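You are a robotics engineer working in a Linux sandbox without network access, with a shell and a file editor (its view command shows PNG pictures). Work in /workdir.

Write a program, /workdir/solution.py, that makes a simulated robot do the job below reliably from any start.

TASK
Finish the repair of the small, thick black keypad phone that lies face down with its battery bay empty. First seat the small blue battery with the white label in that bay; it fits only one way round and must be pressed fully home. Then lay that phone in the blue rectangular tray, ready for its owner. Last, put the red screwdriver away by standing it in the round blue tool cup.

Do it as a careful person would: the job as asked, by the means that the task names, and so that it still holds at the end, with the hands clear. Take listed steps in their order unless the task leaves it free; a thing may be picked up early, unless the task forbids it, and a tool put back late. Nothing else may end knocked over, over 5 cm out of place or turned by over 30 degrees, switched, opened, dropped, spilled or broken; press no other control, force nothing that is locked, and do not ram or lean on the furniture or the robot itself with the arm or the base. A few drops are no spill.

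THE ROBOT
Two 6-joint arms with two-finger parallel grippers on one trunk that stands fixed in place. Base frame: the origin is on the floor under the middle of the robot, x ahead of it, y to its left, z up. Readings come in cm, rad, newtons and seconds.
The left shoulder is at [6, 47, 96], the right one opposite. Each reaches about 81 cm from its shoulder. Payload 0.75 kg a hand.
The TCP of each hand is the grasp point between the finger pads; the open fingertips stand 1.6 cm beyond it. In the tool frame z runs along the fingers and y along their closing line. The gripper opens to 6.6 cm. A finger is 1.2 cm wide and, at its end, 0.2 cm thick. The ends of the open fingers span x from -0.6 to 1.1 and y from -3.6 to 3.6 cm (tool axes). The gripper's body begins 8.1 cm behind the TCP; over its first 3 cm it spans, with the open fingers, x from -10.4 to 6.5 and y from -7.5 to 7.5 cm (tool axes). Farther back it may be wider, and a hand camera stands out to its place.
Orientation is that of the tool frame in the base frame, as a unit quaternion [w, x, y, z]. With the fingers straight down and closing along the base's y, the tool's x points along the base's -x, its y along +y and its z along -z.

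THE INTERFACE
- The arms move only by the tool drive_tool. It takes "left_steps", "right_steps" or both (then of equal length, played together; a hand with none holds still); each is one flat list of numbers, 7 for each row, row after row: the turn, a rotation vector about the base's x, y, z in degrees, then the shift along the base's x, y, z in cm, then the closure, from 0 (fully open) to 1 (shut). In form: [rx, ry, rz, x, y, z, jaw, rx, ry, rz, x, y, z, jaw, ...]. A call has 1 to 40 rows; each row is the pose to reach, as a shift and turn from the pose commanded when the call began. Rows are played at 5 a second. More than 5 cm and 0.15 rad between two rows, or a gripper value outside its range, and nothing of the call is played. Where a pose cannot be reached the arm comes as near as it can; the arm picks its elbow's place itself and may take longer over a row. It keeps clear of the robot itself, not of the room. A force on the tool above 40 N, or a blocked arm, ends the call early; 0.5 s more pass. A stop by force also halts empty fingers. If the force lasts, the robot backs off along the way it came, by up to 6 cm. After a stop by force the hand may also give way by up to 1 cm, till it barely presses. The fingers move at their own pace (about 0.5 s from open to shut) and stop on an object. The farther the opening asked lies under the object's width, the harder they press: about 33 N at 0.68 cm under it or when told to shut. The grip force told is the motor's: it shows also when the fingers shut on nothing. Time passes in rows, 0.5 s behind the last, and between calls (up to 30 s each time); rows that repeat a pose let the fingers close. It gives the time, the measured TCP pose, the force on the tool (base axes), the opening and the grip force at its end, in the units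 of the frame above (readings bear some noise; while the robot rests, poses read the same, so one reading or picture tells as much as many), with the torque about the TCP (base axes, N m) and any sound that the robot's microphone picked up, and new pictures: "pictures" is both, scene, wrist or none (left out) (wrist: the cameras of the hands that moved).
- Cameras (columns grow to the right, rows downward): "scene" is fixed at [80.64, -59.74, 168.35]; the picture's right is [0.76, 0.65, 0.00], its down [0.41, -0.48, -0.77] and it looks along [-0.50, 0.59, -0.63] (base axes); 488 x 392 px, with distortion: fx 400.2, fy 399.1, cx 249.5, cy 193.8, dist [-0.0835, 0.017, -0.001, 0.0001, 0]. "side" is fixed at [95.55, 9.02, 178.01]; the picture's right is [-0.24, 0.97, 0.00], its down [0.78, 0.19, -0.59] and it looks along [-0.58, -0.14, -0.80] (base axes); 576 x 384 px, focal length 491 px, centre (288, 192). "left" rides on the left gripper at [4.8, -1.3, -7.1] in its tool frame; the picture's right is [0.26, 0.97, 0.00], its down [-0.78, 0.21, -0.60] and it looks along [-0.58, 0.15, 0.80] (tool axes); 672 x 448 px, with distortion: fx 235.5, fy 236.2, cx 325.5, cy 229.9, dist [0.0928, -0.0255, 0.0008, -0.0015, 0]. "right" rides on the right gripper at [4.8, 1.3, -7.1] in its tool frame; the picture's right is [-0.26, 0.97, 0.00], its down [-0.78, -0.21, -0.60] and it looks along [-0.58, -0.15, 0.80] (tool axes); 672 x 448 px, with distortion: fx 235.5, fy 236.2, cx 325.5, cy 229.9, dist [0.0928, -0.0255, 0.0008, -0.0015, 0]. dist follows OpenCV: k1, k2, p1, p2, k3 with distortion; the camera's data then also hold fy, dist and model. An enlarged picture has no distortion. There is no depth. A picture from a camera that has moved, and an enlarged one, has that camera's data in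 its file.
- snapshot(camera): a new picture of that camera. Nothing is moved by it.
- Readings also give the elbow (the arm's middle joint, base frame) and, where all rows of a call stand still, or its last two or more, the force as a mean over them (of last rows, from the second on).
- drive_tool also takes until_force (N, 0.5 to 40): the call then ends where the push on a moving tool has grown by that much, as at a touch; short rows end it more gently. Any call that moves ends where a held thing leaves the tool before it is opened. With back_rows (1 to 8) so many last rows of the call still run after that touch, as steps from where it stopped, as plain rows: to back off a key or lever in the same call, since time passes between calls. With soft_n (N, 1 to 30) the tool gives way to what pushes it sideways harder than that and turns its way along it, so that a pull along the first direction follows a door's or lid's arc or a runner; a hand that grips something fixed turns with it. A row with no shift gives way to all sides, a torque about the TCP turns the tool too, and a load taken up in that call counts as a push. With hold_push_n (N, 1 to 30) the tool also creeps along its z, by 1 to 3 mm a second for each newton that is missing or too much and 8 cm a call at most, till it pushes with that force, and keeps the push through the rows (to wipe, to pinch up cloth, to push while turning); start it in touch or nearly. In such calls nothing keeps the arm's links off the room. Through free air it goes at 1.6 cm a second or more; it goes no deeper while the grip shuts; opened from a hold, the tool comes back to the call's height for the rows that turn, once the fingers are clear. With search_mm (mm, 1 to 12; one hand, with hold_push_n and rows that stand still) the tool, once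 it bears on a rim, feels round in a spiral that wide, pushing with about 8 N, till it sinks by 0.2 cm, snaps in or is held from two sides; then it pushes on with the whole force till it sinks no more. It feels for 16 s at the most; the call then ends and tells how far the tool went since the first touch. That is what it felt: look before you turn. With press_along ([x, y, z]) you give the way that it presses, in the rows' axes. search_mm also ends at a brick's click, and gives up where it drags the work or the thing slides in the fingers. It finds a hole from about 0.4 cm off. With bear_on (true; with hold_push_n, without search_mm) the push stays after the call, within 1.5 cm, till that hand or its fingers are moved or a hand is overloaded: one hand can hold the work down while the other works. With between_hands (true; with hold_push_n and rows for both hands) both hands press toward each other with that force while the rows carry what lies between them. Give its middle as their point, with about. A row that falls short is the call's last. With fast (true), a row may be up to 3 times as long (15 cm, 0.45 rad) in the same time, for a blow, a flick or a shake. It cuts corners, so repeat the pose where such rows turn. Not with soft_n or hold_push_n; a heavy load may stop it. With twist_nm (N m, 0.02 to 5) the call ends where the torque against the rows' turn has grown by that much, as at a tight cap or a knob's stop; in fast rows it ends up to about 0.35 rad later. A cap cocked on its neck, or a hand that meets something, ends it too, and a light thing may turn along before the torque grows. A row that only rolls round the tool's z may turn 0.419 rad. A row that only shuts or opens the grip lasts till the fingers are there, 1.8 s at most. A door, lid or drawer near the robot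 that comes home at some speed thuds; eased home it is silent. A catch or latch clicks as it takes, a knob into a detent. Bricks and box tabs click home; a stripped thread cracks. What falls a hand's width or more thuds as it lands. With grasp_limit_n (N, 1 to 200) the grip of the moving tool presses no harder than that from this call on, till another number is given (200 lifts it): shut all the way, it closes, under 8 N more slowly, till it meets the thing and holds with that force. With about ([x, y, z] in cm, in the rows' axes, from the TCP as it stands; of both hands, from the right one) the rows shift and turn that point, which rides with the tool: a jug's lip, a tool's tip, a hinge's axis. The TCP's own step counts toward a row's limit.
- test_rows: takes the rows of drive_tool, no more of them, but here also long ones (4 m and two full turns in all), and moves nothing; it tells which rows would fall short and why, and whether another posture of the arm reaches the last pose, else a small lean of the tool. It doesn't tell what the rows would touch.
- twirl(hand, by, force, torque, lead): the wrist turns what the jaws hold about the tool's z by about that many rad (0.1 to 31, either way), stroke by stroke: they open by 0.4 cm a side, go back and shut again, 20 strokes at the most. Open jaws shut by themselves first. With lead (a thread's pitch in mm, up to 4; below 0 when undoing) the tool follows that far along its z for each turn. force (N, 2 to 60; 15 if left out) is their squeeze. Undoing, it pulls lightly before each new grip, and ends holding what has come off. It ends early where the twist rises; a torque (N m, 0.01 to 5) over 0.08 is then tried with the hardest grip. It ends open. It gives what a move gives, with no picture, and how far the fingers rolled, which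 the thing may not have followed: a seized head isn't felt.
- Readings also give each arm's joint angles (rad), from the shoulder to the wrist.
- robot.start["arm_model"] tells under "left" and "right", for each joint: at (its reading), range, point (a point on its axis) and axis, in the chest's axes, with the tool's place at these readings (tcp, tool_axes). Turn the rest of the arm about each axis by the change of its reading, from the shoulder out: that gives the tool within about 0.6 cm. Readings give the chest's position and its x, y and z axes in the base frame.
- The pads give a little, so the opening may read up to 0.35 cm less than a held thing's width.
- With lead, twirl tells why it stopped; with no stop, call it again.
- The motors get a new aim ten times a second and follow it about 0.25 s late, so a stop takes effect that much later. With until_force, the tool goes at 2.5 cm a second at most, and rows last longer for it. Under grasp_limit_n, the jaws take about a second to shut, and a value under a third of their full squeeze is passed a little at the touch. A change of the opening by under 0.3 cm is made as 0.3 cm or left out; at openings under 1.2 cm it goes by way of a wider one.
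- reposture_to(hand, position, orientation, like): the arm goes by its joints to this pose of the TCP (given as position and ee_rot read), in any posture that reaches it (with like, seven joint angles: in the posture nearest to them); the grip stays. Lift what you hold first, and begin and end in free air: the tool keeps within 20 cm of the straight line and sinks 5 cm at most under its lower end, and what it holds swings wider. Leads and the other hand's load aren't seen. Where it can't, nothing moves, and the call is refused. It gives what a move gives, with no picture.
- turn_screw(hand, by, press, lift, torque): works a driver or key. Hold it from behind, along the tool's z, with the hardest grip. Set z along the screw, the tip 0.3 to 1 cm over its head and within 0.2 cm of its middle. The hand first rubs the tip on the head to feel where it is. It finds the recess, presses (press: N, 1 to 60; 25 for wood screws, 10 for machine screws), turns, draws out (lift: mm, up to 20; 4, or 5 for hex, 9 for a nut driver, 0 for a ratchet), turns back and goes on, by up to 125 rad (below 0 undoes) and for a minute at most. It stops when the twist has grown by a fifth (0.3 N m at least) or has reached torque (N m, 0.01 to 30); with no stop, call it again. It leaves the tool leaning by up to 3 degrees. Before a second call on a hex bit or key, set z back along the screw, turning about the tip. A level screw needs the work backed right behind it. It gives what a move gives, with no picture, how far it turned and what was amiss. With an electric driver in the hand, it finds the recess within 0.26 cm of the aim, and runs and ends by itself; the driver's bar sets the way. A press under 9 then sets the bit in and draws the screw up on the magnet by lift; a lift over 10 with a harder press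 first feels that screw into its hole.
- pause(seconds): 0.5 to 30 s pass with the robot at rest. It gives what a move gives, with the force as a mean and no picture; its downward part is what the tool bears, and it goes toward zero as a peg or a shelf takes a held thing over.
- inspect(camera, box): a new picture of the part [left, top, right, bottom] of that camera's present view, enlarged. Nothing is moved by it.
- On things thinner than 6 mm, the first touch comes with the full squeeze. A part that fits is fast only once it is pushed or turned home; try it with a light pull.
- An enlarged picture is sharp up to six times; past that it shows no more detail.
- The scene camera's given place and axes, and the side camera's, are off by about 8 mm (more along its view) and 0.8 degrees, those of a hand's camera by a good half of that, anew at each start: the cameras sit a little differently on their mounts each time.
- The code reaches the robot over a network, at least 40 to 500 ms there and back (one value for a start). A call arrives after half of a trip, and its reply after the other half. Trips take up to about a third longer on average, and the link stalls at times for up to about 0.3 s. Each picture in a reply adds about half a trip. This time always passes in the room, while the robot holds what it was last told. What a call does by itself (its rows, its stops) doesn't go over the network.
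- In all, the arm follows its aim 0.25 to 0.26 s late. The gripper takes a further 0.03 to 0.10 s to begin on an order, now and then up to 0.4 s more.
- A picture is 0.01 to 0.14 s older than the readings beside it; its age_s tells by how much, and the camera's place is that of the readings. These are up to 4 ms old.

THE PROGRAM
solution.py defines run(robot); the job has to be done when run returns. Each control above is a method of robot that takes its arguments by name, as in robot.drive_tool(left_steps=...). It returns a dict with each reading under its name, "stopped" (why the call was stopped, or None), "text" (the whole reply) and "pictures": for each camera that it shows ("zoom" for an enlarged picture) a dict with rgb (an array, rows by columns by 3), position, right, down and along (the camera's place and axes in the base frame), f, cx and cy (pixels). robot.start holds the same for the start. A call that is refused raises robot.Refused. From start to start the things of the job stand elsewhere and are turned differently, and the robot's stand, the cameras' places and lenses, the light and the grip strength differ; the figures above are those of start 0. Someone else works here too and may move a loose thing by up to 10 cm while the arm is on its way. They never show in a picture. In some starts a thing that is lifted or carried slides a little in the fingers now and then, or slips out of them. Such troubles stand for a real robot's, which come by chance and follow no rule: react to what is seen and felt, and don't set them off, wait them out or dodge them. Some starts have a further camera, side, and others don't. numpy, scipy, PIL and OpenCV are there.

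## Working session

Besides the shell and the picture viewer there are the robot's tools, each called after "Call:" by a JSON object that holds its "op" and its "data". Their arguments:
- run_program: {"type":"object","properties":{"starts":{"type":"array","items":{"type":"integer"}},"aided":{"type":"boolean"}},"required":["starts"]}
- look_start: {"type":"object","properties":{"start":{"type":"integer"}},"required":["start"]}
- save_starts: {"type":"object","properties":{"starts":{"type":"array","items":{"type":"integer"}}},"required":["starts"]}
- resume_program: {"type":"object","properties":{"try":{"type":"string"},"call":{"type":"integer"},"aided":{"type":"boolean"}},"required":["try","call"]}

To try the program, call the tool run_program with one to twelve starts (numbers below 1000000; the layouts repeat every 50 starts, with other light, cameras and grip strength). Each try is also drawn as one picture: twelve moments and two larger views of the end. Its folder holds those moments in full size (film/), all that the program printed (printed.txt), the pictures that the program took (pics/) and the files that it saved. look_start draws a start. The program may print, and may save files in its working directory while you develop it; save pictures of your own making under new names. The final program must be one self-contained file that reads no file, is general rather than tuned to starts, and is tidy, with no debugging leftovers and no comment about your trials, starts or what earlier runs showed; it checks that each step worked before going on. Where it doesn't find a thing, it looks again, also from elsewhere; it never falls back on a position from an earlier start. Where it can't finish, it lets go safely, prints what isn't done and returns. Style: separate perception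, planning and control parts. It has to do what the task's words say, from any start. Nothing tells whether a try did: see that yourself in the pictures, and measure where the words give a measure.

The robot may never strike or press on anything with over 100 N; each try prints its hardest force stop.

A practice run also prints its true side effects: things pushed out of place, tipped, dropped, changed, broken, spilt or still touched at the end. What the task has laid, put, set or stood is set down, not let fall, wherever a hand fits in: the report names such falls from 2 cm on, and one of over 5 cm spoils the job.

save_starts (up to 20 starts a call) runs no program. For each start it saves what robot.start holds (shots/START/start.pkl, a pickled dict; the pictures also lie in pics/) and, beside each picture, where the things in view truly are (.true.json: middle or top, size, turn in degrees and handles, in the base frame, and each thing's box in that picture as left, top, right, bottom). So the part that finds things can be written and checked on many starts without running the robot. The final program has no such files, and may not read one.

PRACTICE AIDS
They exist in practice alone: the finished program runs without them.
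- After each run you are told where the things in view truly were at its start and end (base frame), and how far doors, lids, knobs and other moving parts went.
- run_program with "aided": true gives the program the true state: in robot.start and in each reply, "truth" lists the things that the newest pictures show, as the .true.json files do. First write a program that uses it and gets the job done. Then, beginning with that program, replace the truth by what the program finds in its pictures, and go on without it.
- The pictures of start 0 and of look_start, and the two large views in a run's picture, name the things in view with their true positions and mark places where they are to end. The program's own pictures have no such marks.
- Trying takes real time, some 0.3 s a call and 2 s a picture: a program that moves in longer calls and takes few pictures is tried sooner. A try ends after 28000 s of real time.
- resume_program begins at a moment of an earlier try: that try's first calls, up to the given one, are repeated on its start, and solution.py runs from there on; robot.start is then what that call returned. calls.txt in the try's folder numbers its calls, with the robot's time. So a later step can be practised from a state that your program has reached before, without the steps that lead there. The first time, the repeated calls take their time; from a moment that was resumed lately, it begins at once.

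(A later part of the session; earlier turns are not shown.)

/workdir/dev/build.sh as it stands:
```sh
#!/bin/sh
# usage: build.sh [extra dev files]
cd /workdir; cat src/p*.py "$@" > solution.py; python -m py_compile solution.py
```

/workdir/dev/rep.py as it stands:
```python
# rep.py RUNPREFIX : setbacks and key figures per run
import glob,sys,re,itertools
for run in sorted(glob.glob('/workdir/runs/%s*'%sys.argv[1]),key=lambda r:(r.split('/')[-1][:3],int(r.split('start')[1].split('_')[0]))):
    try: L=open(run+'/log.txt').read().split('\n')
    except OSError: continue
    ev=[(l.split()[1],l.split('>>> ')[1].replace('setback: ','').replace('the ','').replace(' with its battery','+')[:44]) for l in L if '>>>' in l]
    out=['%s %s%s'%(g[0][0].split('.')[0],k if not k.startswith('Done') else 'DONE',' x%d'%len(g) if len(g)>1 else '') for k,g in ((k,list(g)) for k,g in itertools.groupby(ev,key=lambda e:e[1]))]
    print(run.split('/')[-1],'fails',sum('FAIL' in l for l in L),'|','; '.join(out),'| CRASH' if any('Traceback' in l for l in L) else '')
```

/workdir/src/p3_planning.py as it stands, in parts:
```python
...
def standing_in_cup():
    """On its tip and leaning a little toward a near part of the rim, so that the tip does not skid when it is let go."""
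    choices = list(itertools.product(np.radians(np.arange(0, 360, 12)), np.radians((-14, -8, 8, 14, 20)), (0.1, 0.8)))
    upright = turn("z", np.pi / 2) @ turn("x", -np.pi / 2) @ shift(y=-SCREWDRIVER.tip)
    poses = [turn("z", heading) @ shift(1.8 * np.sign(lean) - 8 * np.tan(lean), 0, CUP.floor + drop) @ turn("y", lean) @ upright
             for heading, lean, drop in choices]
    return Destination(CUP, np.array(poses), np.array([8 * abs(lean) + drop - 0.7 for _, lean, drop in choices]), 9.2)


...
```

View /workdir/runs/029_start106/film.png

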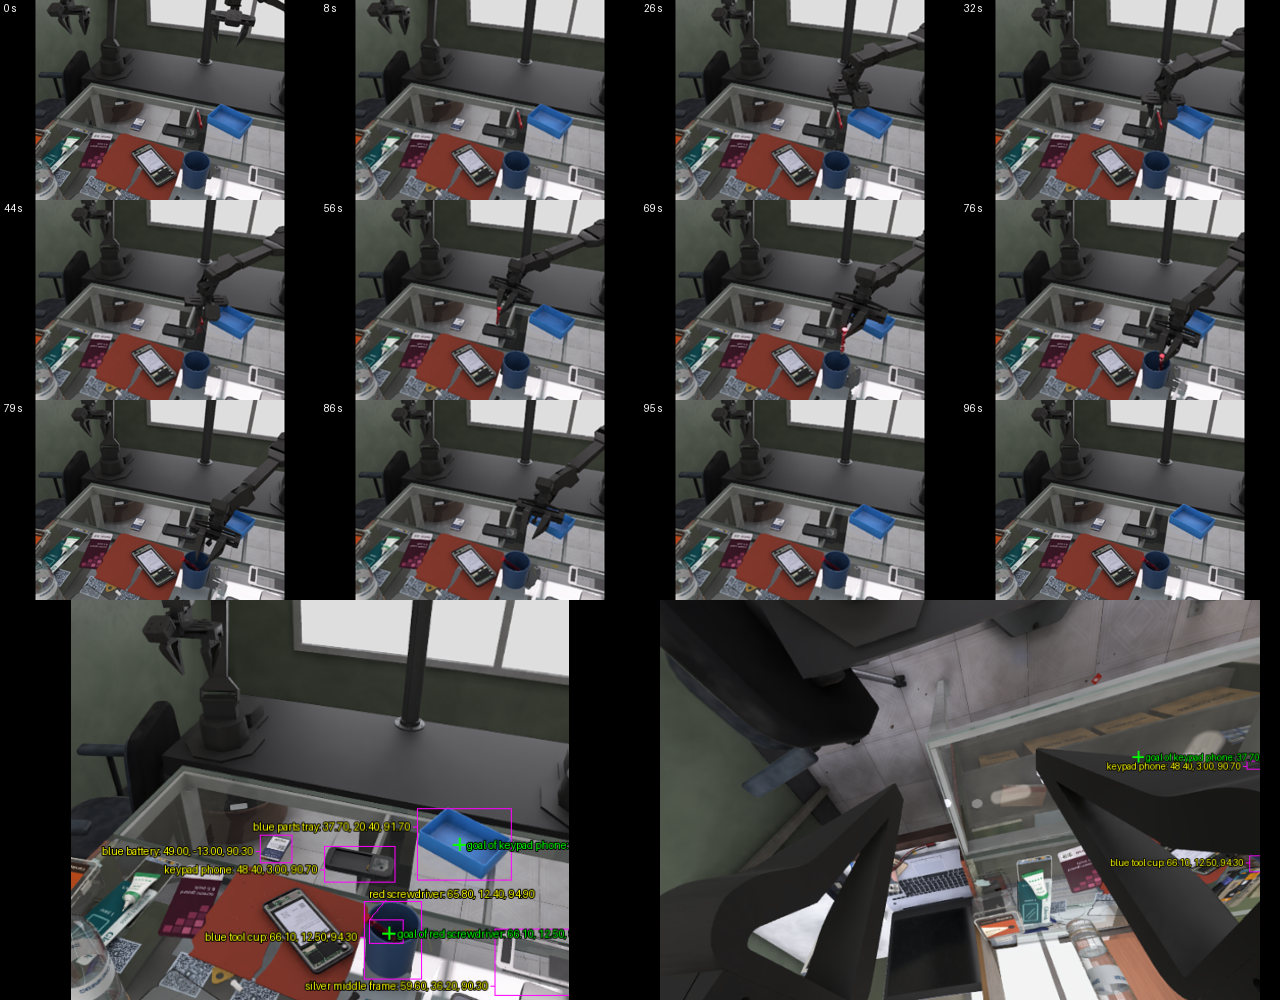

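```bash
cd /workdir/dev; sed -i 's/shift(1.8 \* np.sign(lean)/shift(2.0 * np.sign(lean)/' ../src/p3_planning.py; grep -n "np.sign(lean)" ../src/p3_planning.py; mkdir -p bak/src_030; cp ../src/*.py bak/src_030/; ./build.sh dev/tail.py
```

```text
262:    poses = [turn("z", heading) @ shift(2.0 * np.sign(lean) - 8 * np.tan(lean), 0, CUP.floor + drop) @ turn("y", lean) @ upright
```

Call:
{"op": "run_program", "data": {"starts": [151,152,153,154,155,156,157,158,159,160,161,162], "aided": true}}

```text
start 151: the program ran to its end; ended at 333 s after 203 calls; force stops 0; side effects: none; picture: runs/030_start151/film.png
truly, at the start (base frame, cm): keypad phone middle [42.2, -19.6, 90.7], turned 91.0 degrees; blue parts tray middle [42.1, 5.9, 91.7], turned -30.0 degrees; red screwdriver middle [43.9, -9.8, 90.5], turned 73.0 degrees; blue tool cup middle [66.1, -7.5, 94.3], turned -90.0 degrees; blue battery middle [49.0, -33.0, 90.3], turned -90.0 degrees; swivel cap middle [49.4, -11.5, 90.6], turned to -0.0 degrees (shut 0.0, open 360.0)
truly, at the end (base frame, cm): keypad phone middle [42.2, 5.8, 91.1], turned 149.0 degrees; blue parts tray middle [42.2, 5.9, 91.7], turned -31.0 degrees; red screwdriver middle [63.9, -8.1, 95.8], turned 105.0 degrees; blue tool cup middle [66.1, -7.5, 94.3], turned -90.0 degrees; blue battery middle [43.0, 7.1, 91.5], turned 149.0 degrees
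truly, parts that move: swivel cap turns from 0 (shut) to 360 (open) degrees: -0 at the start, -0 to -0 on the way, -0 at the end; power button slides from 0 (shut) to 1 (open) mm: -0 at the start, -0 to -0 on the way, -0 at the end; swivel cap turns from 0 (shut) to 360 (open) degrees: -0 at the start, -0 to -0 on the way, -0 at the end; swivel cap turns from 0 (shut) to 360 (open) degrees: 0 at the start, 0 to 0 on the way, 0 at the end; tweezers leg turns from 0 (shut) to 3 (open) degrees: 3 at the start, 3 to 3 on the way, 3 at the end; left board screw turns from 0 (shut) to 1080 (open) degrees: 0 at the start, 0 to 0 on the way, 0 at the end; right board screw turns from 0 (shut) to 1080 (open) degrees: 0 at the start, 0 to 0 on the way, 0 at the end; swivel cap turns from 0 (shut) to 360 (open) degrees: -2 at the start, -2 to -2 on the way, -2 at the end
Done: the battery is home, the phone lies in the tray and the screwdriver stands in the cup.

start 152: the program ran to its end; ended at 441 s after 237 calls; force stops 0; side effects: none; picture: runs/030_start152/film.png
truly, at the start (base frame, cm): keypad phone middle [36.6, -8.8, 90.7], turned -88.0 degrees; blue parts tray middle [33.0, 19.2, 91.7], turned -167.0 degrees; red screwdriver middle [40.7, 4.7, 90.5], turned 36.0 degrees; blue tool cup middle [54.2, 10.3, 94.3], turned 50.0 degrees; swivel cap middle [44.1, 0.1, 90.6], turned to -0.0 degrees (shut 0.0, open 360.0); blue battery middle [44.0, -23.0, 90.3], turned -90.0 degrees; phone battery middle [59.2, -12.1, 90.7], turned -36.0 degrees; silver middle frame middle [54.6, 26.2, 90.3], turned -2.0 degrees; opened phone middle [59.9, -11.1, 90.8], turned -36.0 degrees; red work mat top [61.3, -22.3, 90.3], turned -90.0 degrees
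truly, at the end (base frame, cm): keypad phone middle [33.1, 19.3, 91.1], turned 13.0 degrees; blue parts tray middle [33.0, 19.2, 91.7], turned -167.0 degrees; red screwdriver middle [54.8, 8.1, 95.9], turned 46.0 degrees; blue tool cup middle [54.2, 10.3, 94.3], turned 51.0 degrees; blue battery middle [33.4, 17.8, 91.5], turned 13.0 degrees; silver middle frame middle [54.6, 26.2, 90.3], turned -2.0 degrees; old screen middle [61.0, -41.5, 90.1], turned -91.0 degrees; plum 6.5 inch screen guard middle [60.0, -31.4, 90.0], turned -77.0 degrees; white glue tube middle [62.0, -41.2, 91.4], turned -78.0 degrees
truly, parts that move: swivel cap turns from 0 (shut) to 360 (open) degrees: -0 at the start, -0 to -0 on the way, -0 at the end; swivel cap turns from 0 (shut) to 360 (open) degrees: -0 at the start, -0 to -0 on the way, -0 at the end; swivel cap turns from 0 (shut) to 360 (open) degrees: 0 at the start, 0 to 0 on the way, 0 at the end; tweezers leg turns from 0 (shut) to 3 (open) degrees: 3 at the start, 3 to 3 on the way, 3 at the end; power button slides from 0 (shut) to 1 (open) mm: -0 at the start, -0 to -0 on the way, -0 at the end; left board screw turns from 0 (shut) to 1080 (open) degrees: 0 at the start, 0 to 0 on the way, 0 at the end; swivel cap turns from 0 (shut) to 360 (open) degrees: -1.2 at the start, -1.2 to -1.2 on the way, -1.2 at the end; swivel cap turns from 0 (shut) to 360 (open) degrees: -1.2 at the start, -1.2 to -1.2 on the way, -1.2 at the end
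Done: the battery is home, the phone lies in the tray and the screwdriver stands in the cup.

start 153: the program ran to its end; ended at 300 s after 190 calls; force stops 0; side effects: none; picture: runs/030_start153/film.png
truly, at the start (base frame, cm): keypad phone middle [35.3, -1.0, 90.7], turned 8.0 degrees; blue parts tray middle [34.9, 29.6, 91.7], turned -36.0 degrees; red screwdriver middle [32.3, 8.8, 90.5], turned -93.0 degrees; blue tool cup middle [54.1, 18.9, 94.3], turned -80.0 degrees; swivel cap middle [26.5, 9.0, 90.6], turned to -0.0 degrees (shut 0.0, open 360.0); silver middle frame middle [54.6, 36.2, 90.3], turned -2.0 degrees; torch box lid middle [67.6, -41.6, 95.3], turned to -0.0 degrees (shut 0.0, open 105.0); old screen middle [61.1, -31.5, 90.1], turned -91.0 degrees; white glue tube middle [62.0, -31.1, 91.4], turned -78.0 degrees; blue battery middle [44.0, -13.0, 90.3], turned -90.0 degrees; head torch middle [67.5, -41.8, 92.3], turned -84.0 degrees
truly, at the end (base frame, cm): keypad phone middle [35.1, 29.6, 91.1], turned 144.0 degrees; blue parts tray middle [34.9, 29.6, 91.7], turned -36.0 degrees; red screwdriver middle [54.5, 16.5, 95.9], turned 28.0 degrees; blue tool cup middle [54.1, 18.9, 94.3], turned -79.0 degrees; blue battery middle [36.0, 30.8, 91.5], turned 145.0 degrees; silver middle frame middle [54.6, 36.2, 90.3], turned -2.0 degrees; swivel cap middle [54.8, 15.2, 101.5], turned to 0.1 degrees (shut 0.0, open 360.0); old screen middle [61.1, -31.5, 90.1], turned -91.0 degrees; white glue tube middle [62.0, -31.1, 91.4], turned -78.0 degrees
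truly, parts that move: swivel cap turns from 0 (shut) to 360 (open) degrees: -0 at the start, -0 to 0.1 on the way, 0.1 at the end; torch box lid turns from 0 (shut) to 105 (open) degrees: -0 at the start, -0 to -0 on the way, -0 at the end; swivel cap turns from 0 (shut) to 360 (open) degrees: -0 at the start, -0 to -0 on the way, -0 at the end; swivel cap turns from 0 (shut) to 360 (open) degrees: 0 at the start, 0 to 0 on the way, 0 at the end; tweezers leg turns from 0 (shut) to 3 (open) degrees: 3 at the start, 3 to 3 on the way, 3 at the end; power button slides from 0 (shut) to 1 (open) mm: -0 at the start, -0 to -0 on the way, -0 at the end; swivel cap turns from 0 (shut) to 360 (open) degrees: -0 at the start, -0 to -0 on the way, -0 at the end; swivel cap turns from 0 (shut) to 360 (open) degrees: 0.1 at the start, 0.1 to 0.1 on the way, 0.1 at the end
Done: the battery is home, the phone lies in the tray and the screwdriver stands in the cup.

start 154: the program ran to its end; ended at 309 s after 190 calls; force stops 0; side effects: none; picture: runs/030_start154/film.png
truly, at the start (base frame, cm): keypad phone middle [30.7, -8.0, 90.7], turned -39.0 degrees; blue parts tray middle [32.2, 16.8, 91.7], turned 83.0 degrees; red screwdriver middle [49.1, 7.2, 90.5], turned 122.0 degrees; blue tool cup middle [61.1, 7.5, 94.3], turned -90.0 degrees; swivel cap middle [54.0, 10.3, 90.6], turned to -0.0 degrees (shut 0.0, open 360.0); blue battery middle [44.0, -18.0, 90.3], turned -90.0 degrees; old screen middle [61.1, -36.5, 90.1], turned -91.0 degrees; white glue tube middle [62.0, -36.1, 91.4], turned -78.0 degrees; torch box lid middle [67.6, -46.6, 95.3], turned to -0.0 degrees (shut 0.0, open 105.0); silver middle frame middle [54.6, 31.2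, 90.3], turned -2.0 degrees; head torch middle [67.5, -46.8, 92.3], turned -84.0 degrees; plum 6.5 inch screen guard middle [60.0, -26.4, 90.0], turned -77.0 degrees; clear torch box middle [67.6, -46.7, 92.3], turned -84.0 degrees
truly, at the end (base frame, cm): keypad phone middle [32.1, 16.8, 91.1], turned -97.0 degrees; blue parts tray middle [32.2, 16.8, 91.7], turned 83.0 degrees; red screwdriver middle [62.8, 6.2, 95.8], turned 131.0 degrees; blue tool cup middle [61.1, 7.5, 94.3], turned -90.0 degrees; blue battery middle [30.6, 17.0, 91.5], turned -97.0 degrees; silver middle frame middle [54.6, 31.2, 90.3], turned -2.0 degrees; old screen middle [61.1, -36.5, 90.1], turned -91.0 degrees; white glue tube middle [62.0, -36.1, 91.4], turned -78.0 degrees; plum 6.5 inch screen guard middle [60.0, -26.4, 90.0], turned -77.0 degrees
truly, parts that move: swivel cap turns from 0 (shut) to 360 (open) degrees: -0 at the start, -0 to -0 on the way, -0 at the end; torch box lid turns from 0 (shut) to 105 (open) degrees: -0 at the start, -0 to -0 on the way, -0 at the end; power button slides from 0 (shut) to 1 (open) mm: -0 at the start, -0 to -0 on the way, -0 at the end; swivel cap turns from 0 (shut) to 360 (open) degrees: -0 at the start, -0 to -0 on the way, -0 at the end; swivel cap turns from 0 (shut) to 360 (open) degrees: 0 at the start, 0 to 0 on the way, 0 at the end; tweezers leg turns from 0 (shut) to 3 (open) degrees: 3 at the start, 3 to 3 on the way, 3 at the end; left board screw turns from 0 (shut) to 1080 (open) degrees: 0 at the start, 0 to 0 on the way, 0 at the end; right board screw turns from 0 (shut) to 1080 (open) degrees: 0 at the start, 0 to 0 on the way, 0 at the end
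Done: the battery is home, the phone lies in the tray and the screwdriver stands in the cup.

start 155: the program ran to its end; ended at 279 s after 154 calls; force stops 0; side effects: none; picture: runs/030_start155/film.png
truly, at the start (base frame, cm): keypad phone middle [32.6, -3.9, 90.7], turned -38.0 degrees; blue parts tray middle [36.9, 24.8, 91.7], turned -129.0 degrees; red screwdriver middle [47.0, 7.0, 90.5], turned -168.0 degrees; blue tool cup middle [64.3, 8.4, 94.3], turned -86.0 degrees; swivel cap middle [45.8, 12.6, 90.6], turned to -0.0 degrees (shut 0.0, open 360.0); blue battery middle [44.0, -18.0, 90.3], turned -90.0 degrees; old screen middle [61.1, -36.5, 90.1], turned -91.0 degrees; white glue tube middle [62.0, -36.1, 91.4], turned -78.0 degrees; torch box lid middle [67.6, -46.6, 95.3], turned to -0.0 degrees (shut 0.0, open 105.0); head torch middle [67.5, -46.8, 92.3], turned -84.0 degrees; silver middle frame middle [54.6, 31.2, 90.3], turned -2.0 degrees; plum 6.5 inch screen guard middle [60.0, -26.4, 90.0], turned -77.0 degrees; clear torch box middle [67.6, -46.7, 92.3], turned -84.0 degrees
truly, at the end (base frame, cm): keypad phone middle [36.9, 24.8, 91.1], turned -129.0 degrees; blue parts tray middle [36.9, 24.8, 91.7], turned -129.0 degrees; red screwdriver middle [62.4, 7.8, 95.7], turned 95.0 degrees; blue tool cup middle [64.3, 8.4, 94.3], turned -86.0 degrees; blue battery middle [35.7, 25.8, 91.5], turned -129.0 degrees; silver middle frame middle [54.6, 31.2, 90.3], turned -2.0 degrees; old screen middle [61.1, -36.5, 90.1], turned -91.0 degrees; white glue tube middle [62.0, -36.1, 91.4], turned -78.0 degrees; plum 6.5 inch screen guard middle [60.0, -26.4, 90.0], turned -77.0 degrees
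truly, parts that move: swivel cap turns from 0 (shut) to 360 (open) degrees: -0 at the start, -0 to -0 on the way, -0 at the end; torch box lid turns from 0 (shut) to 105 (open) degrees: -0 at the start, -0 to -0 on the way, -0 at the end; swivel cap turns from 0 (shut) to 360 (open) degrees: -0 at the start, -0 to -0 on the way, -0 at the end; swivel cap turns from 0 (shut) to 360 (open) degrees: 0 at the start, 0 to 0 on the way, 0 at the end; tweezers leg turns from 0 (shut) to 3 (open) degrees: 3 at the start, 3 to 3 on the way, 3 at the end; power button slides from 0 (shut) to 1 (open) mm: -0 at the start, -0 to -0 on the way, -0 at the end; left board screw turns from 0 (shut) to 1080 (open) degrees: 0 at the start, 0 to 0 on the way, 0 at the end; right board screw turns from 0 (shut) to 1080 (open) degrees: 0 at the start, 0 to 0 on the way, 0 at the end
Done: the battery is home, the phone lies in the tray and the screwdriver stands in the cup.

start 156: the program ran to its end; ended at 355 s after 218 calls; force stops 0; side effects: none; picture: runs/030_start156/film.png
truly, at the start (base frame, cm): keypad phone middle [48.4, 3.0, 90.7], turned 2.0 degrees; blue parts tray middle [37.8, 19.6, 91.7], turned 157.0 degrees; red screwdriver middle [37.3, 7.8, 90.5], turned 110.0 degrees; blue tool cup middle [66.1, 12.5, 94.3], turned -90.0 degrees; swivel cap middle [42.7, 9.8, 90.6], turned to -0.0 degrees (shut 0.0, open 360.0); silver middle frame middle [59.6, 36.2, 90.3], turned -2.0 degrees
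truly, at the end (base frame, cm): keypad phone middle [37.8, 19.8, 91.1], turned 156.0 degrees; blue parts tray middle [37.6, 19.7, 91.7], turned 156.0 degrees; red screwdriver middle [66.1, 12.6, 94.9], turned -157.0 degrees; blue tool cup middle [66.1, 12.5, 94.3], turned -90.0 degrees; blue battery middle [38.4, 21.3, 91.5], turned 159.0 degrees; silver middle frame middle [59.6, 36.2, 90.3], turned -2.0 degrees
truly, parts that move: swivel cap turns from 0 (shut) to 360 (open) degrees: -0 at the start, -0 to -0 on the way, -0 at the end; swivel cap turns from 0 (shut) to 360 (open) degrees: -0 at the start, -0 to -0 on the way, -0 at the end; swivel cap turns from 0 (shut) to 360 (open) degrees: 0 at the start, 0 to 0 on the way, 0 at the end; tweezers leg turns from 0 (shut) to 3 (open) degrees: 3 at the start, 3 to 3 on the way, 3 at the end; power button slides from 0 (shut) to 1 (open) mm: -0 at the start, -0 to -0 on the way, -0 at the end; left board screw turns from 0 (shut) to 1080 (open) degrees: 0 at the start, 0 to 0 on the way, 0 at the end; right board screw turns from 0 (shut) to 1080 (open) degrees: 0 at the start, 0 to 0 on the way, 0 at the end; swivel cap turns from 0 (shut) to 360 (open) degrees: -0.4 at the start, -0.4 to -0.4 on the way, -0.4 at the end
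Done: the battery is home, the phone lies in the tray and the screwdriver stands in the cup.

start 157: the program ran to its end; ended at 317 s after 216 calls; force stops 0; side effects: none; picture: runs/030_start157/film.png
truly, at the start (base frame, cm): keypad phone middle [37.0, -6.8, 90.7], turned -124.0 degrees; blue parts tray middle [31.9, 16.0, 91.7], turned 64.0 degrees; red screwdriver middle [45.8, 7.6, 90.5], turned -164.0 degrees; blue tool cup middle [53.8, 12.2, 94.3], turned 17.0 degrees; swivel cap middle [44.2, 13.1, 90.6], turned to -0.0 degrees (shut 0.0, open 360.0); blue battery middle [44.0, -18.0, 90.3], turned -90.0 degrees; phone battery middle [59.2, -7.1, 90.7], turned -36.0 degrees; opened phone middle [59.9, -6.1, 90.8], turned -36.0 degrees; red work mat top [61.3, -17.3, 90.3], turned -90.0 degrees; silver middle frame middle [54.6, 31.2, 90.3], turned -2.0 degrees
truly, at the end (base frame, cm): keypad phone middle [32.0, 15.9, 91.1], turned -116.0 degrees; blue parts tray middle [31.9, 16.0, 91.7], turned 64.0 degrees; red screwdriver middle [56.1, 12.0, 95.8], turned 91.0 degrees; blue tool cup middle [53.8, 12.2, 94.3], turned 17.0 degrees; blue battery middle [30.6, 16.5, 91.5], turned -116.0 degrees; silver middle frame middle [54.6, 31.2, 90.3], turned -2.0 degrees; old screen middle [61.1, -36.5, 90.1], turned -91.0 degrees; white glue tube middle [62.0, -36.2, 91.4], turned -78.0 degrees; plum 6.5 inch screen guard middle [60.0, -26.4, 90.0], turned -77.0 degrees
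truly, parts that move: swivel cap turns from 0 (shut) to 360 (open) degrees: -0 at the start, -0 to -0 on the way, -0 at the end; power button slides from 0 (shut) to 1 (open) mm: -0 at the start, -0 to -0 on the way, -0 at the end; left board screw turns from 0 (shut) to 1080 (open) degrees: 0 at the start, 0 to 0 on the way, 0 at the end; swivel cap turns from 0 (shut) to 360 (open) degrees: -0 at the start, -0 to -0 on the way, -0 at the end; swivel cap turns from 0 (shut) to 360 (open) degrees: 0 at the start, 0 to 0 on the way, 0 at the end; tweezers leg turns from 0 (shut) to 3 (open) degrees: 3 at the start, 3 to 3 on the way, 3 at the end; swivel cap turns from 0 (shut) to 360 (open) degrees: -0.6 at the start, -0.6 to -0.6 on the way, -0.6 at the end; swivel cap turns from 0 (shut) to 360 (open) degrees: -0.5 at the start, -0.5 to -0.5 on the way, -0.5 at the end
Done: the battery is home, the phone lies in the tray and the screwdriver stands in the cup.

start 158: the program ran to its end; ended at 266 s after 168 calls; force stops 0; side effects: none; picture: runs/030_start158/film.png
truly, at the start (base frame, cm): keypad phone middle [34.3, -3.2, 90.7], turned -123.0 degrees; blue parts tray middle [36.2, 23.6, 91.7], turned -30.0 degrees; red screwdriver middle [50.3, 7.6, 90.5], turned -101.0 degrees; blue tool cup middle [61.1, 7.5, 94.3], turned -90.0 degrees; blue battery middle [44.0, -18.0, 90.3], turned -90.0 degrees; swivel cap middle [44.7, 8.7, 90.6], turned to -0.0 degrees (shut 0.0, open 360.0); phone battery middle [59.2, -7.1, 90.7], turned -36.0 degrees; opened phone middle [59.9, -6.1, 90.8], turned -36.0 degrees; silver middle frame middle [54.6, 31.2, 90.3], turned -2.0 degrees; red work mat top [61.3, -17.3, 90.3], turned -90.0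 degrees; plum 6.5 inch screen guard middle [60.0, -26.4, 90.0], turned -77.0 degrees
truly, at the end (base frame, cm): keypad phone middle [36.2, 23.5, 91.1], turned -31.0 degrees; blue parts tray middle [36.2, 23.6, 91.7], turned -30.0 degrees; red screwdriver middle [62.1, 5.3, 95.9], turned 41.0 degrees; blue tool cup middle [61.1, 7.5, 94.3], turned -90.0 degrees; blue battery middle [35.4, 22.2, 91.5], turned -31.0 degrees; silver middle frame middle [54.6, 31.2, 90.3], turned -2.0 degrees; old screen middle [61.1, -36.5, 90.1], turned -91.0 degrees; white glue tube middle [62.0, -36.2, 91.4], turned -78.0 degrees; plum 6.5 inch screen guard middle [60.0, -26.4, 90.0], turned -77.0 degrees
truly, parts that move: swivel cap turns from 0 (shut) to 360 (open) degrees: -0 at the start, -0 to -0 on the way, -0 at the end; power button slides from 0 (shut) to 1 (open) mm: -0 at the start, -0 to -0 on the way, -0 at the end; SIM tray slides from 0 (shut) to 22 (open) mm: 0 at the start, 0 to 0 on the way, 0 at the end; left board screw turns from 0 (shut) to 1080 (open) degrees: 0 at the start, 0 to 0 on the way, 0 at the end; swivel cap turns from 0 (shut) to 360 (open) degrees: -0 at the start, -0 to -0 on the way, -0 at the end; swivel cap turns from 0 (shut) to 360 (open) degrees: 0 at the start, 0 to 0 on the way, 0 at the end; tweezers leg turns from 0 (shut) to 3 (open) degrees: 3 at the start, 3 to 3 on the way, 3 at the end; swivel cap turns from 0 (shut) to 360 (open) degrees: -0.1 at the start, -0.1 to -0.1 on the way, -0.1 at the end
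Done: the battery is home, the phone lies in the tray and the screwdriver stands in the cup.

start 159: the program ran to its end; ended at 339 s after 198 calls; force stops 0; side effects: none; picture: runs/030_start159/film.png
truly, at the start (base frame, cm): keypad phone middle [41.2, -3.2, 90.7], turned -15.0 degrees; blue parts tray middle [39.4, 24.7, 91.7], turned -164.0 degrees; red screwdriver middle [49.3, 9.8, 90.5], turned 3.0 degrees; blue tool cup middle [58.0, 14.6, 94.3], turned 45.0 degrees; swivel cap middle [49.6, 4.0, 90.6], turned to -0.0 degrees (shut 0.0, open 360.0); silver middle frame middle [59.6, 31.2, 90.3], turned -2.0 degrees; blue battery middle [49.0, -18.0, 90.3], turned -90.0 degrees
truly, at the end (base frame, cm): keypad phone middle [39.2, 24.8, 91.1], turned 16.0 degrees; blue parts tray middle [39.4, 24.7, 91.7], turned -164.0 degrees; red screwdriver middle [59.3, 12.5, 95.9], turned 34.0 degrees; blue tool cup middle [58.0, 14.6, 94.3], turned 45.0 degrees; blue battery middle [39.6, 23.3, 91.5], turned 16.0 degrees; silver middle frame middle [59.6, 31.2, 90.3], turned -2.0 degrees
truly, parts that move: swivel cap turns from 0 (shut) to 360 (open) degrees: -0 at the start, -0 to -0 on the way, -0 at the end; power button slides from 0 (shut) to 1 (open) mm: -0 at the start, -0 to -0 on the way, -0 at the end; swivel cap turns from 0 (shut) to 360 (open) degrees: -0 at the start, -0 to -0 on the way, -0 at the end; swivel cap turns from 0 (shut) to 360 (open) degrees: 0 at the start, 0 to 0 on the way, 0 at the end; tweezers leg turns from 0 (shut) to 3 (open) degrees: 3 at the start, 3 to 3 on the way, 3 at the end; swivel cap turns from 0 (shut) to 360 (open) degrees: -10.6 at the start, -10.6 to -10.6 on the way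, -10.6 at the end; swivel cap turns from 0 (shut) to 360 (open) degrees: -10.6 at the start, -10.6 to -10.6 on the way, -10.6 at the end; swivel cap turns from 0 (shut) to 360 (open) degrees: -10.6 at the start, -10.6 to -10.6 on the way, -10.6 at the end
Done: the battery is home, the phone lies in the tray and the screwdriver stands in the cup.

start 160: the program ran to its end; ended at 339 s after 208 calls; force stops 0; side effects: none; picture: runs/030_start160/film.png
truly, at the start (base frame, cm): keypad phone middle [38.2, -12.7, 90.7], turned -131.0 degrees; blue parts tray middle [34.8, 22.5, 91.7], turned -30.0 degrees; red screwdriver middle [42.0, 0.3, 90.5], turned 164.0 degrees; blue tool cup middle [58.2, 8.5, 94.3], turned -96.0 degrees; swivel cap middle [43.6, 5.8, 90.6], turned to -0.0 degrees (shut 0.0, open 360.0); blue battery middle [49.0, -18.0, 90.3], turned -90.0 degrees
truly, at the end (base frame, cm): keypad phone middle [34.7, 22.4, 91.1], turned -30.0 degrees; blue parts tray middle [34.8, 22.5, 91.7], turned -30.0 degrees; red screwdriver middle [60.5, 7.7, 95.9], turned 80.0 degrees; blue tool cup middle [58.2, 8.5, 94.3], turned -96.0 degrees; blue battery middle [33.9, 21.1, 91.5], turned -30.0 degrees; silver middle frame middle [59.6, 31.2, 90.3], turned -2.0 degrees
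truly, parts that move: swivel cap turns from 0 (shut) to 360 (open) degrees: -0 at the start, -0 to -0 on the way, -0 at the end; swivel cap turns from 0 (shut) to 360 (open) degrees: -0 at the start, -0.1 to -0 on the way, -0.1 at the end; swivel cap turns from 0 (shut) to 360 (open) degrees: 0 at the start, 0 to 0 on the way, 0 at the end; power button slides from 0 (shut) to 1 (open) mm: -0 at the start, -0 to -0 on the way, -0 at the end; left board screw turns from 0 (shut) to 1080 (open) degrees: 0 at the start, 0 to 0 on the way, 0 at the end; tweezers leg turns from 0 (shut) to 3 (open) degrees: 3 at the start, 3 to 3 on the way, 3 at the end; swivel cap turns from 0 (shut) to 360 (open) degrees: -0.1 at the start, -0.1 to -0.1 on the way, -0.1 at the end; swivel cap turns from 0 (shut) to 360 (open) degrees: -0.1 at the start, -0.1 to -0.1 on the way, -0.1 at the end
Done: the battery is home, the phone lies in the tray and the screwdriver stands in the cup.

start 161: the program ran to its end; ended at 229 s after 144 calls; force stops 0; side effects: none; picture: runs/030_start161/film.png
truly, at the start (base frame, cm): keypad phone middle [32.0, -6.4, 90.7], turned -127.0 degrees; blue parts tray middle [39.6, 23.4, 91.7], turned -20.0 degrees; red screwdriver middle [38.2, 4.3, 90.5], turned 105.0 degrees; blue tool cup middle [53.6, 12.3, 94.3], turned -38.0 degrees; blue battery middle [44.0, -18.0, 90.3], turned -90.0 degrees; swivel cap middle [43.7, 5.8, 90.6], turned to -0.0 degrees (shut 0.0, open 360.0); silver middle frame middle [54.6, 31.2, 90.3], turned -2.0 degrees; phone battery middle [59.2, -7.1, 90.7], turned -36.0 degrees; opened phone middle [59.9, -6.1, 90.8], turned -36.0 degrees; red work mat top [61.3, -17.3, 90.3], turned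 -90.0 degrees
truly, at the end (base frame, cm): keypad phone middle [39.7, 23.4, 91.1], turned -20.0 degrees; blue parts tray middle [39.6, 23.4, 91.7], turned -20.0 degrees; red screwdriver middle [55.5, 13.3, 95.8], turned 81.0 degrees; blue tool cup middle [53.6, 12.3, 94.3], turned -38.0 degrees; blue battery middle [39.1, 21.9, 91.5], turned -20.0 degrees; silver middle frame middle [54.6, 31.2, 90.3], turned -2.0 degrees; old screen middle [61.1, -36.5, 90.1], turned -91.0 degrees; white glue tube middle [62.0, -36.1, 91.4], turned -78.0 degrees; swivel cap middle [57.3, 13.8, 101.2], turned to -0.7 degrees (shut 0.0, open 360.0); plum 6.5 inch screen guard middle [60.0, -26.4, 90.0], turned -77.0 degrees
truly, parts that move: swivel cap turns from 0 (shut) to 360 (open) degrees: -0 at the start, -0.7 to -0 on the way, -0.7 at the end; power button slides from 0 (shut) to 1 (open) mm: -0 at the start, -0 to -0 on the way, -0 at the end; left board screw turns from 0 (shut) to 1080 (open) degrees: 0 at the start, 0 to 0 on the way, 0 at the end; swivel cap turns from 0 (shut) to 360 (open) degrees: -0 at the start, -0 to -0 on the way, -0 at the end; swivel cap turns from 0 (shut) to 360 (open) degrees: 0 at the start, 0 to 0 on the way, 0 at the end; tweezers leg turns from 0 (shut) to 3 (open) degrees: 3 at the start, 3 to 3 on the way, 3 at the end; swivel cap turns from 0 (shut) to 360 (open) degrees: -0.4 at the start, -0.4 to -0.4 on the way, -0.4 at the end; swivel cap turns from 0 (shut) to 360 (open) degrees: -0.4 at the start, -0.4 to -0.4 on the way, -0.4 at the end
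Done: the battery is home, the phone lies in the tray and the screwdriver stands in the cup.

start 162: the program ran to its end; ended at 323 s after 189 calls; force stops 0; side effects: none; picture: runs/030_start162/film.png
truly, at the start (base frame, cm): keypad phone middle [39.2, -17.9, 90.7], turned -9.0 degrees; blue parts tray middle [44.4, 23.2, 91.7], turned 74.0 degrees; red screwdriver middle [45.9, -0.7, 90.5], turned 98.0 degrees; blue tool cup middle [58.3, 5.2, 94.3], turned 142.0 degrees; blue battery middle [49.0, -23.0, 90.3], turned -90.0 degrees; swivel cap middle [51.7, 0.1, 90.6], turned to -0.0 degrees (shut 0.0, open 360.0); silver middle frame middle [59.6, 26.2, 90.3], turned -2.0 degrees
truly, at the end (base frame, cm): keypad phone middle [44.5, 23.2, 91.1], turned -106.0 degrees; blue parts tray middle [44.4, 23.2, 91.7], turned 74.0 degrees; red screwdriver middle [58.7, 4.9, 94.9], turned 104.0 degrees; blue tool cup middle [58.3, 5.2, 94.3], turned 142.0 degrees; blue battery middle [43.0, 23.7, 91.5], turned -106.0 degrees; silver middle frame middle [59.6, 26.2, 90.3], turned -2.0 degrees
truly, parts that move: swivel cap turns from 0 (shut) to 360 (open) degrees: -0 at the start, -0 to -0 on the way, 0 at the end; power button slides from 0 (shut) to 1 (open) mm: -0 at the start, -0 to -0 on the way, -0 at the end; swivel cap turns from 0 (shut) to 360 (open) degrees: -0 at the start, -0 to -0 on the way, -0 at the end; swivel cap turns from 0 (shut) to 360 (open) degrees: 0 at the start, 0 to 0 on the way, 0 at the end; left board screw turns from 0 (shut) to 1080 (open) degrees: 0 at the start, 0 to 0 on the way, 0 at the end; tweezers leg turns from 0 (shut) to 3 (open) degrees: 3 at the start, 3 to 3 on the way,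 3 at the end; swivel cap turns from 0 (shut) to 360 (open) degrees: 1.8 at the start, 1.8 to 1.8 on the way, 1.8 at the end; swivel cap turns from 0 (shut) to 360 (open) degrees: 1.5 at the start, 1.5 to 1.5 on the way, 1.5 at the end
Done: the battery is home, the phone lies in the tray and the screwdriver stands in the cup.
```

```bash
cd /workdir/dev; python rep.py 030
```

```text
030_start151 fails 0 | 332 DONE 
030_start152 fails 0 | 110 battery slipped out of fingers; 234 phone+ slipped out of fingers; 439 DONE 
030_start153 fails 4 | 136 phone+ slipped out of fingers; 182 tray has moved; 229 screwdriver has moved; 299 DONE 
030_start154 fails 1 | 27 phone has moved; 307 DONE 
030_start155 fails 2 | 29 phone has moved; 277 DONE 
030_start156 fails 7 | 127 battery has shifted in fingers; 354 DONE 
030_start157 fails 0 | 128 no grip brings phone+ there x2; 317 DONE 
030_start158 fails 6 | 185 screwdriver has moved; 265 DONE 
030_start159 fails 0 | 337 DONE 
030_start160 fails 4 | 38 phone has moved; 111 battery slipped out of fingers; 338 DONE 
030_start161 fails 0 | 228 DONE 
030_start162 fails 1 | 322 DONE 
```

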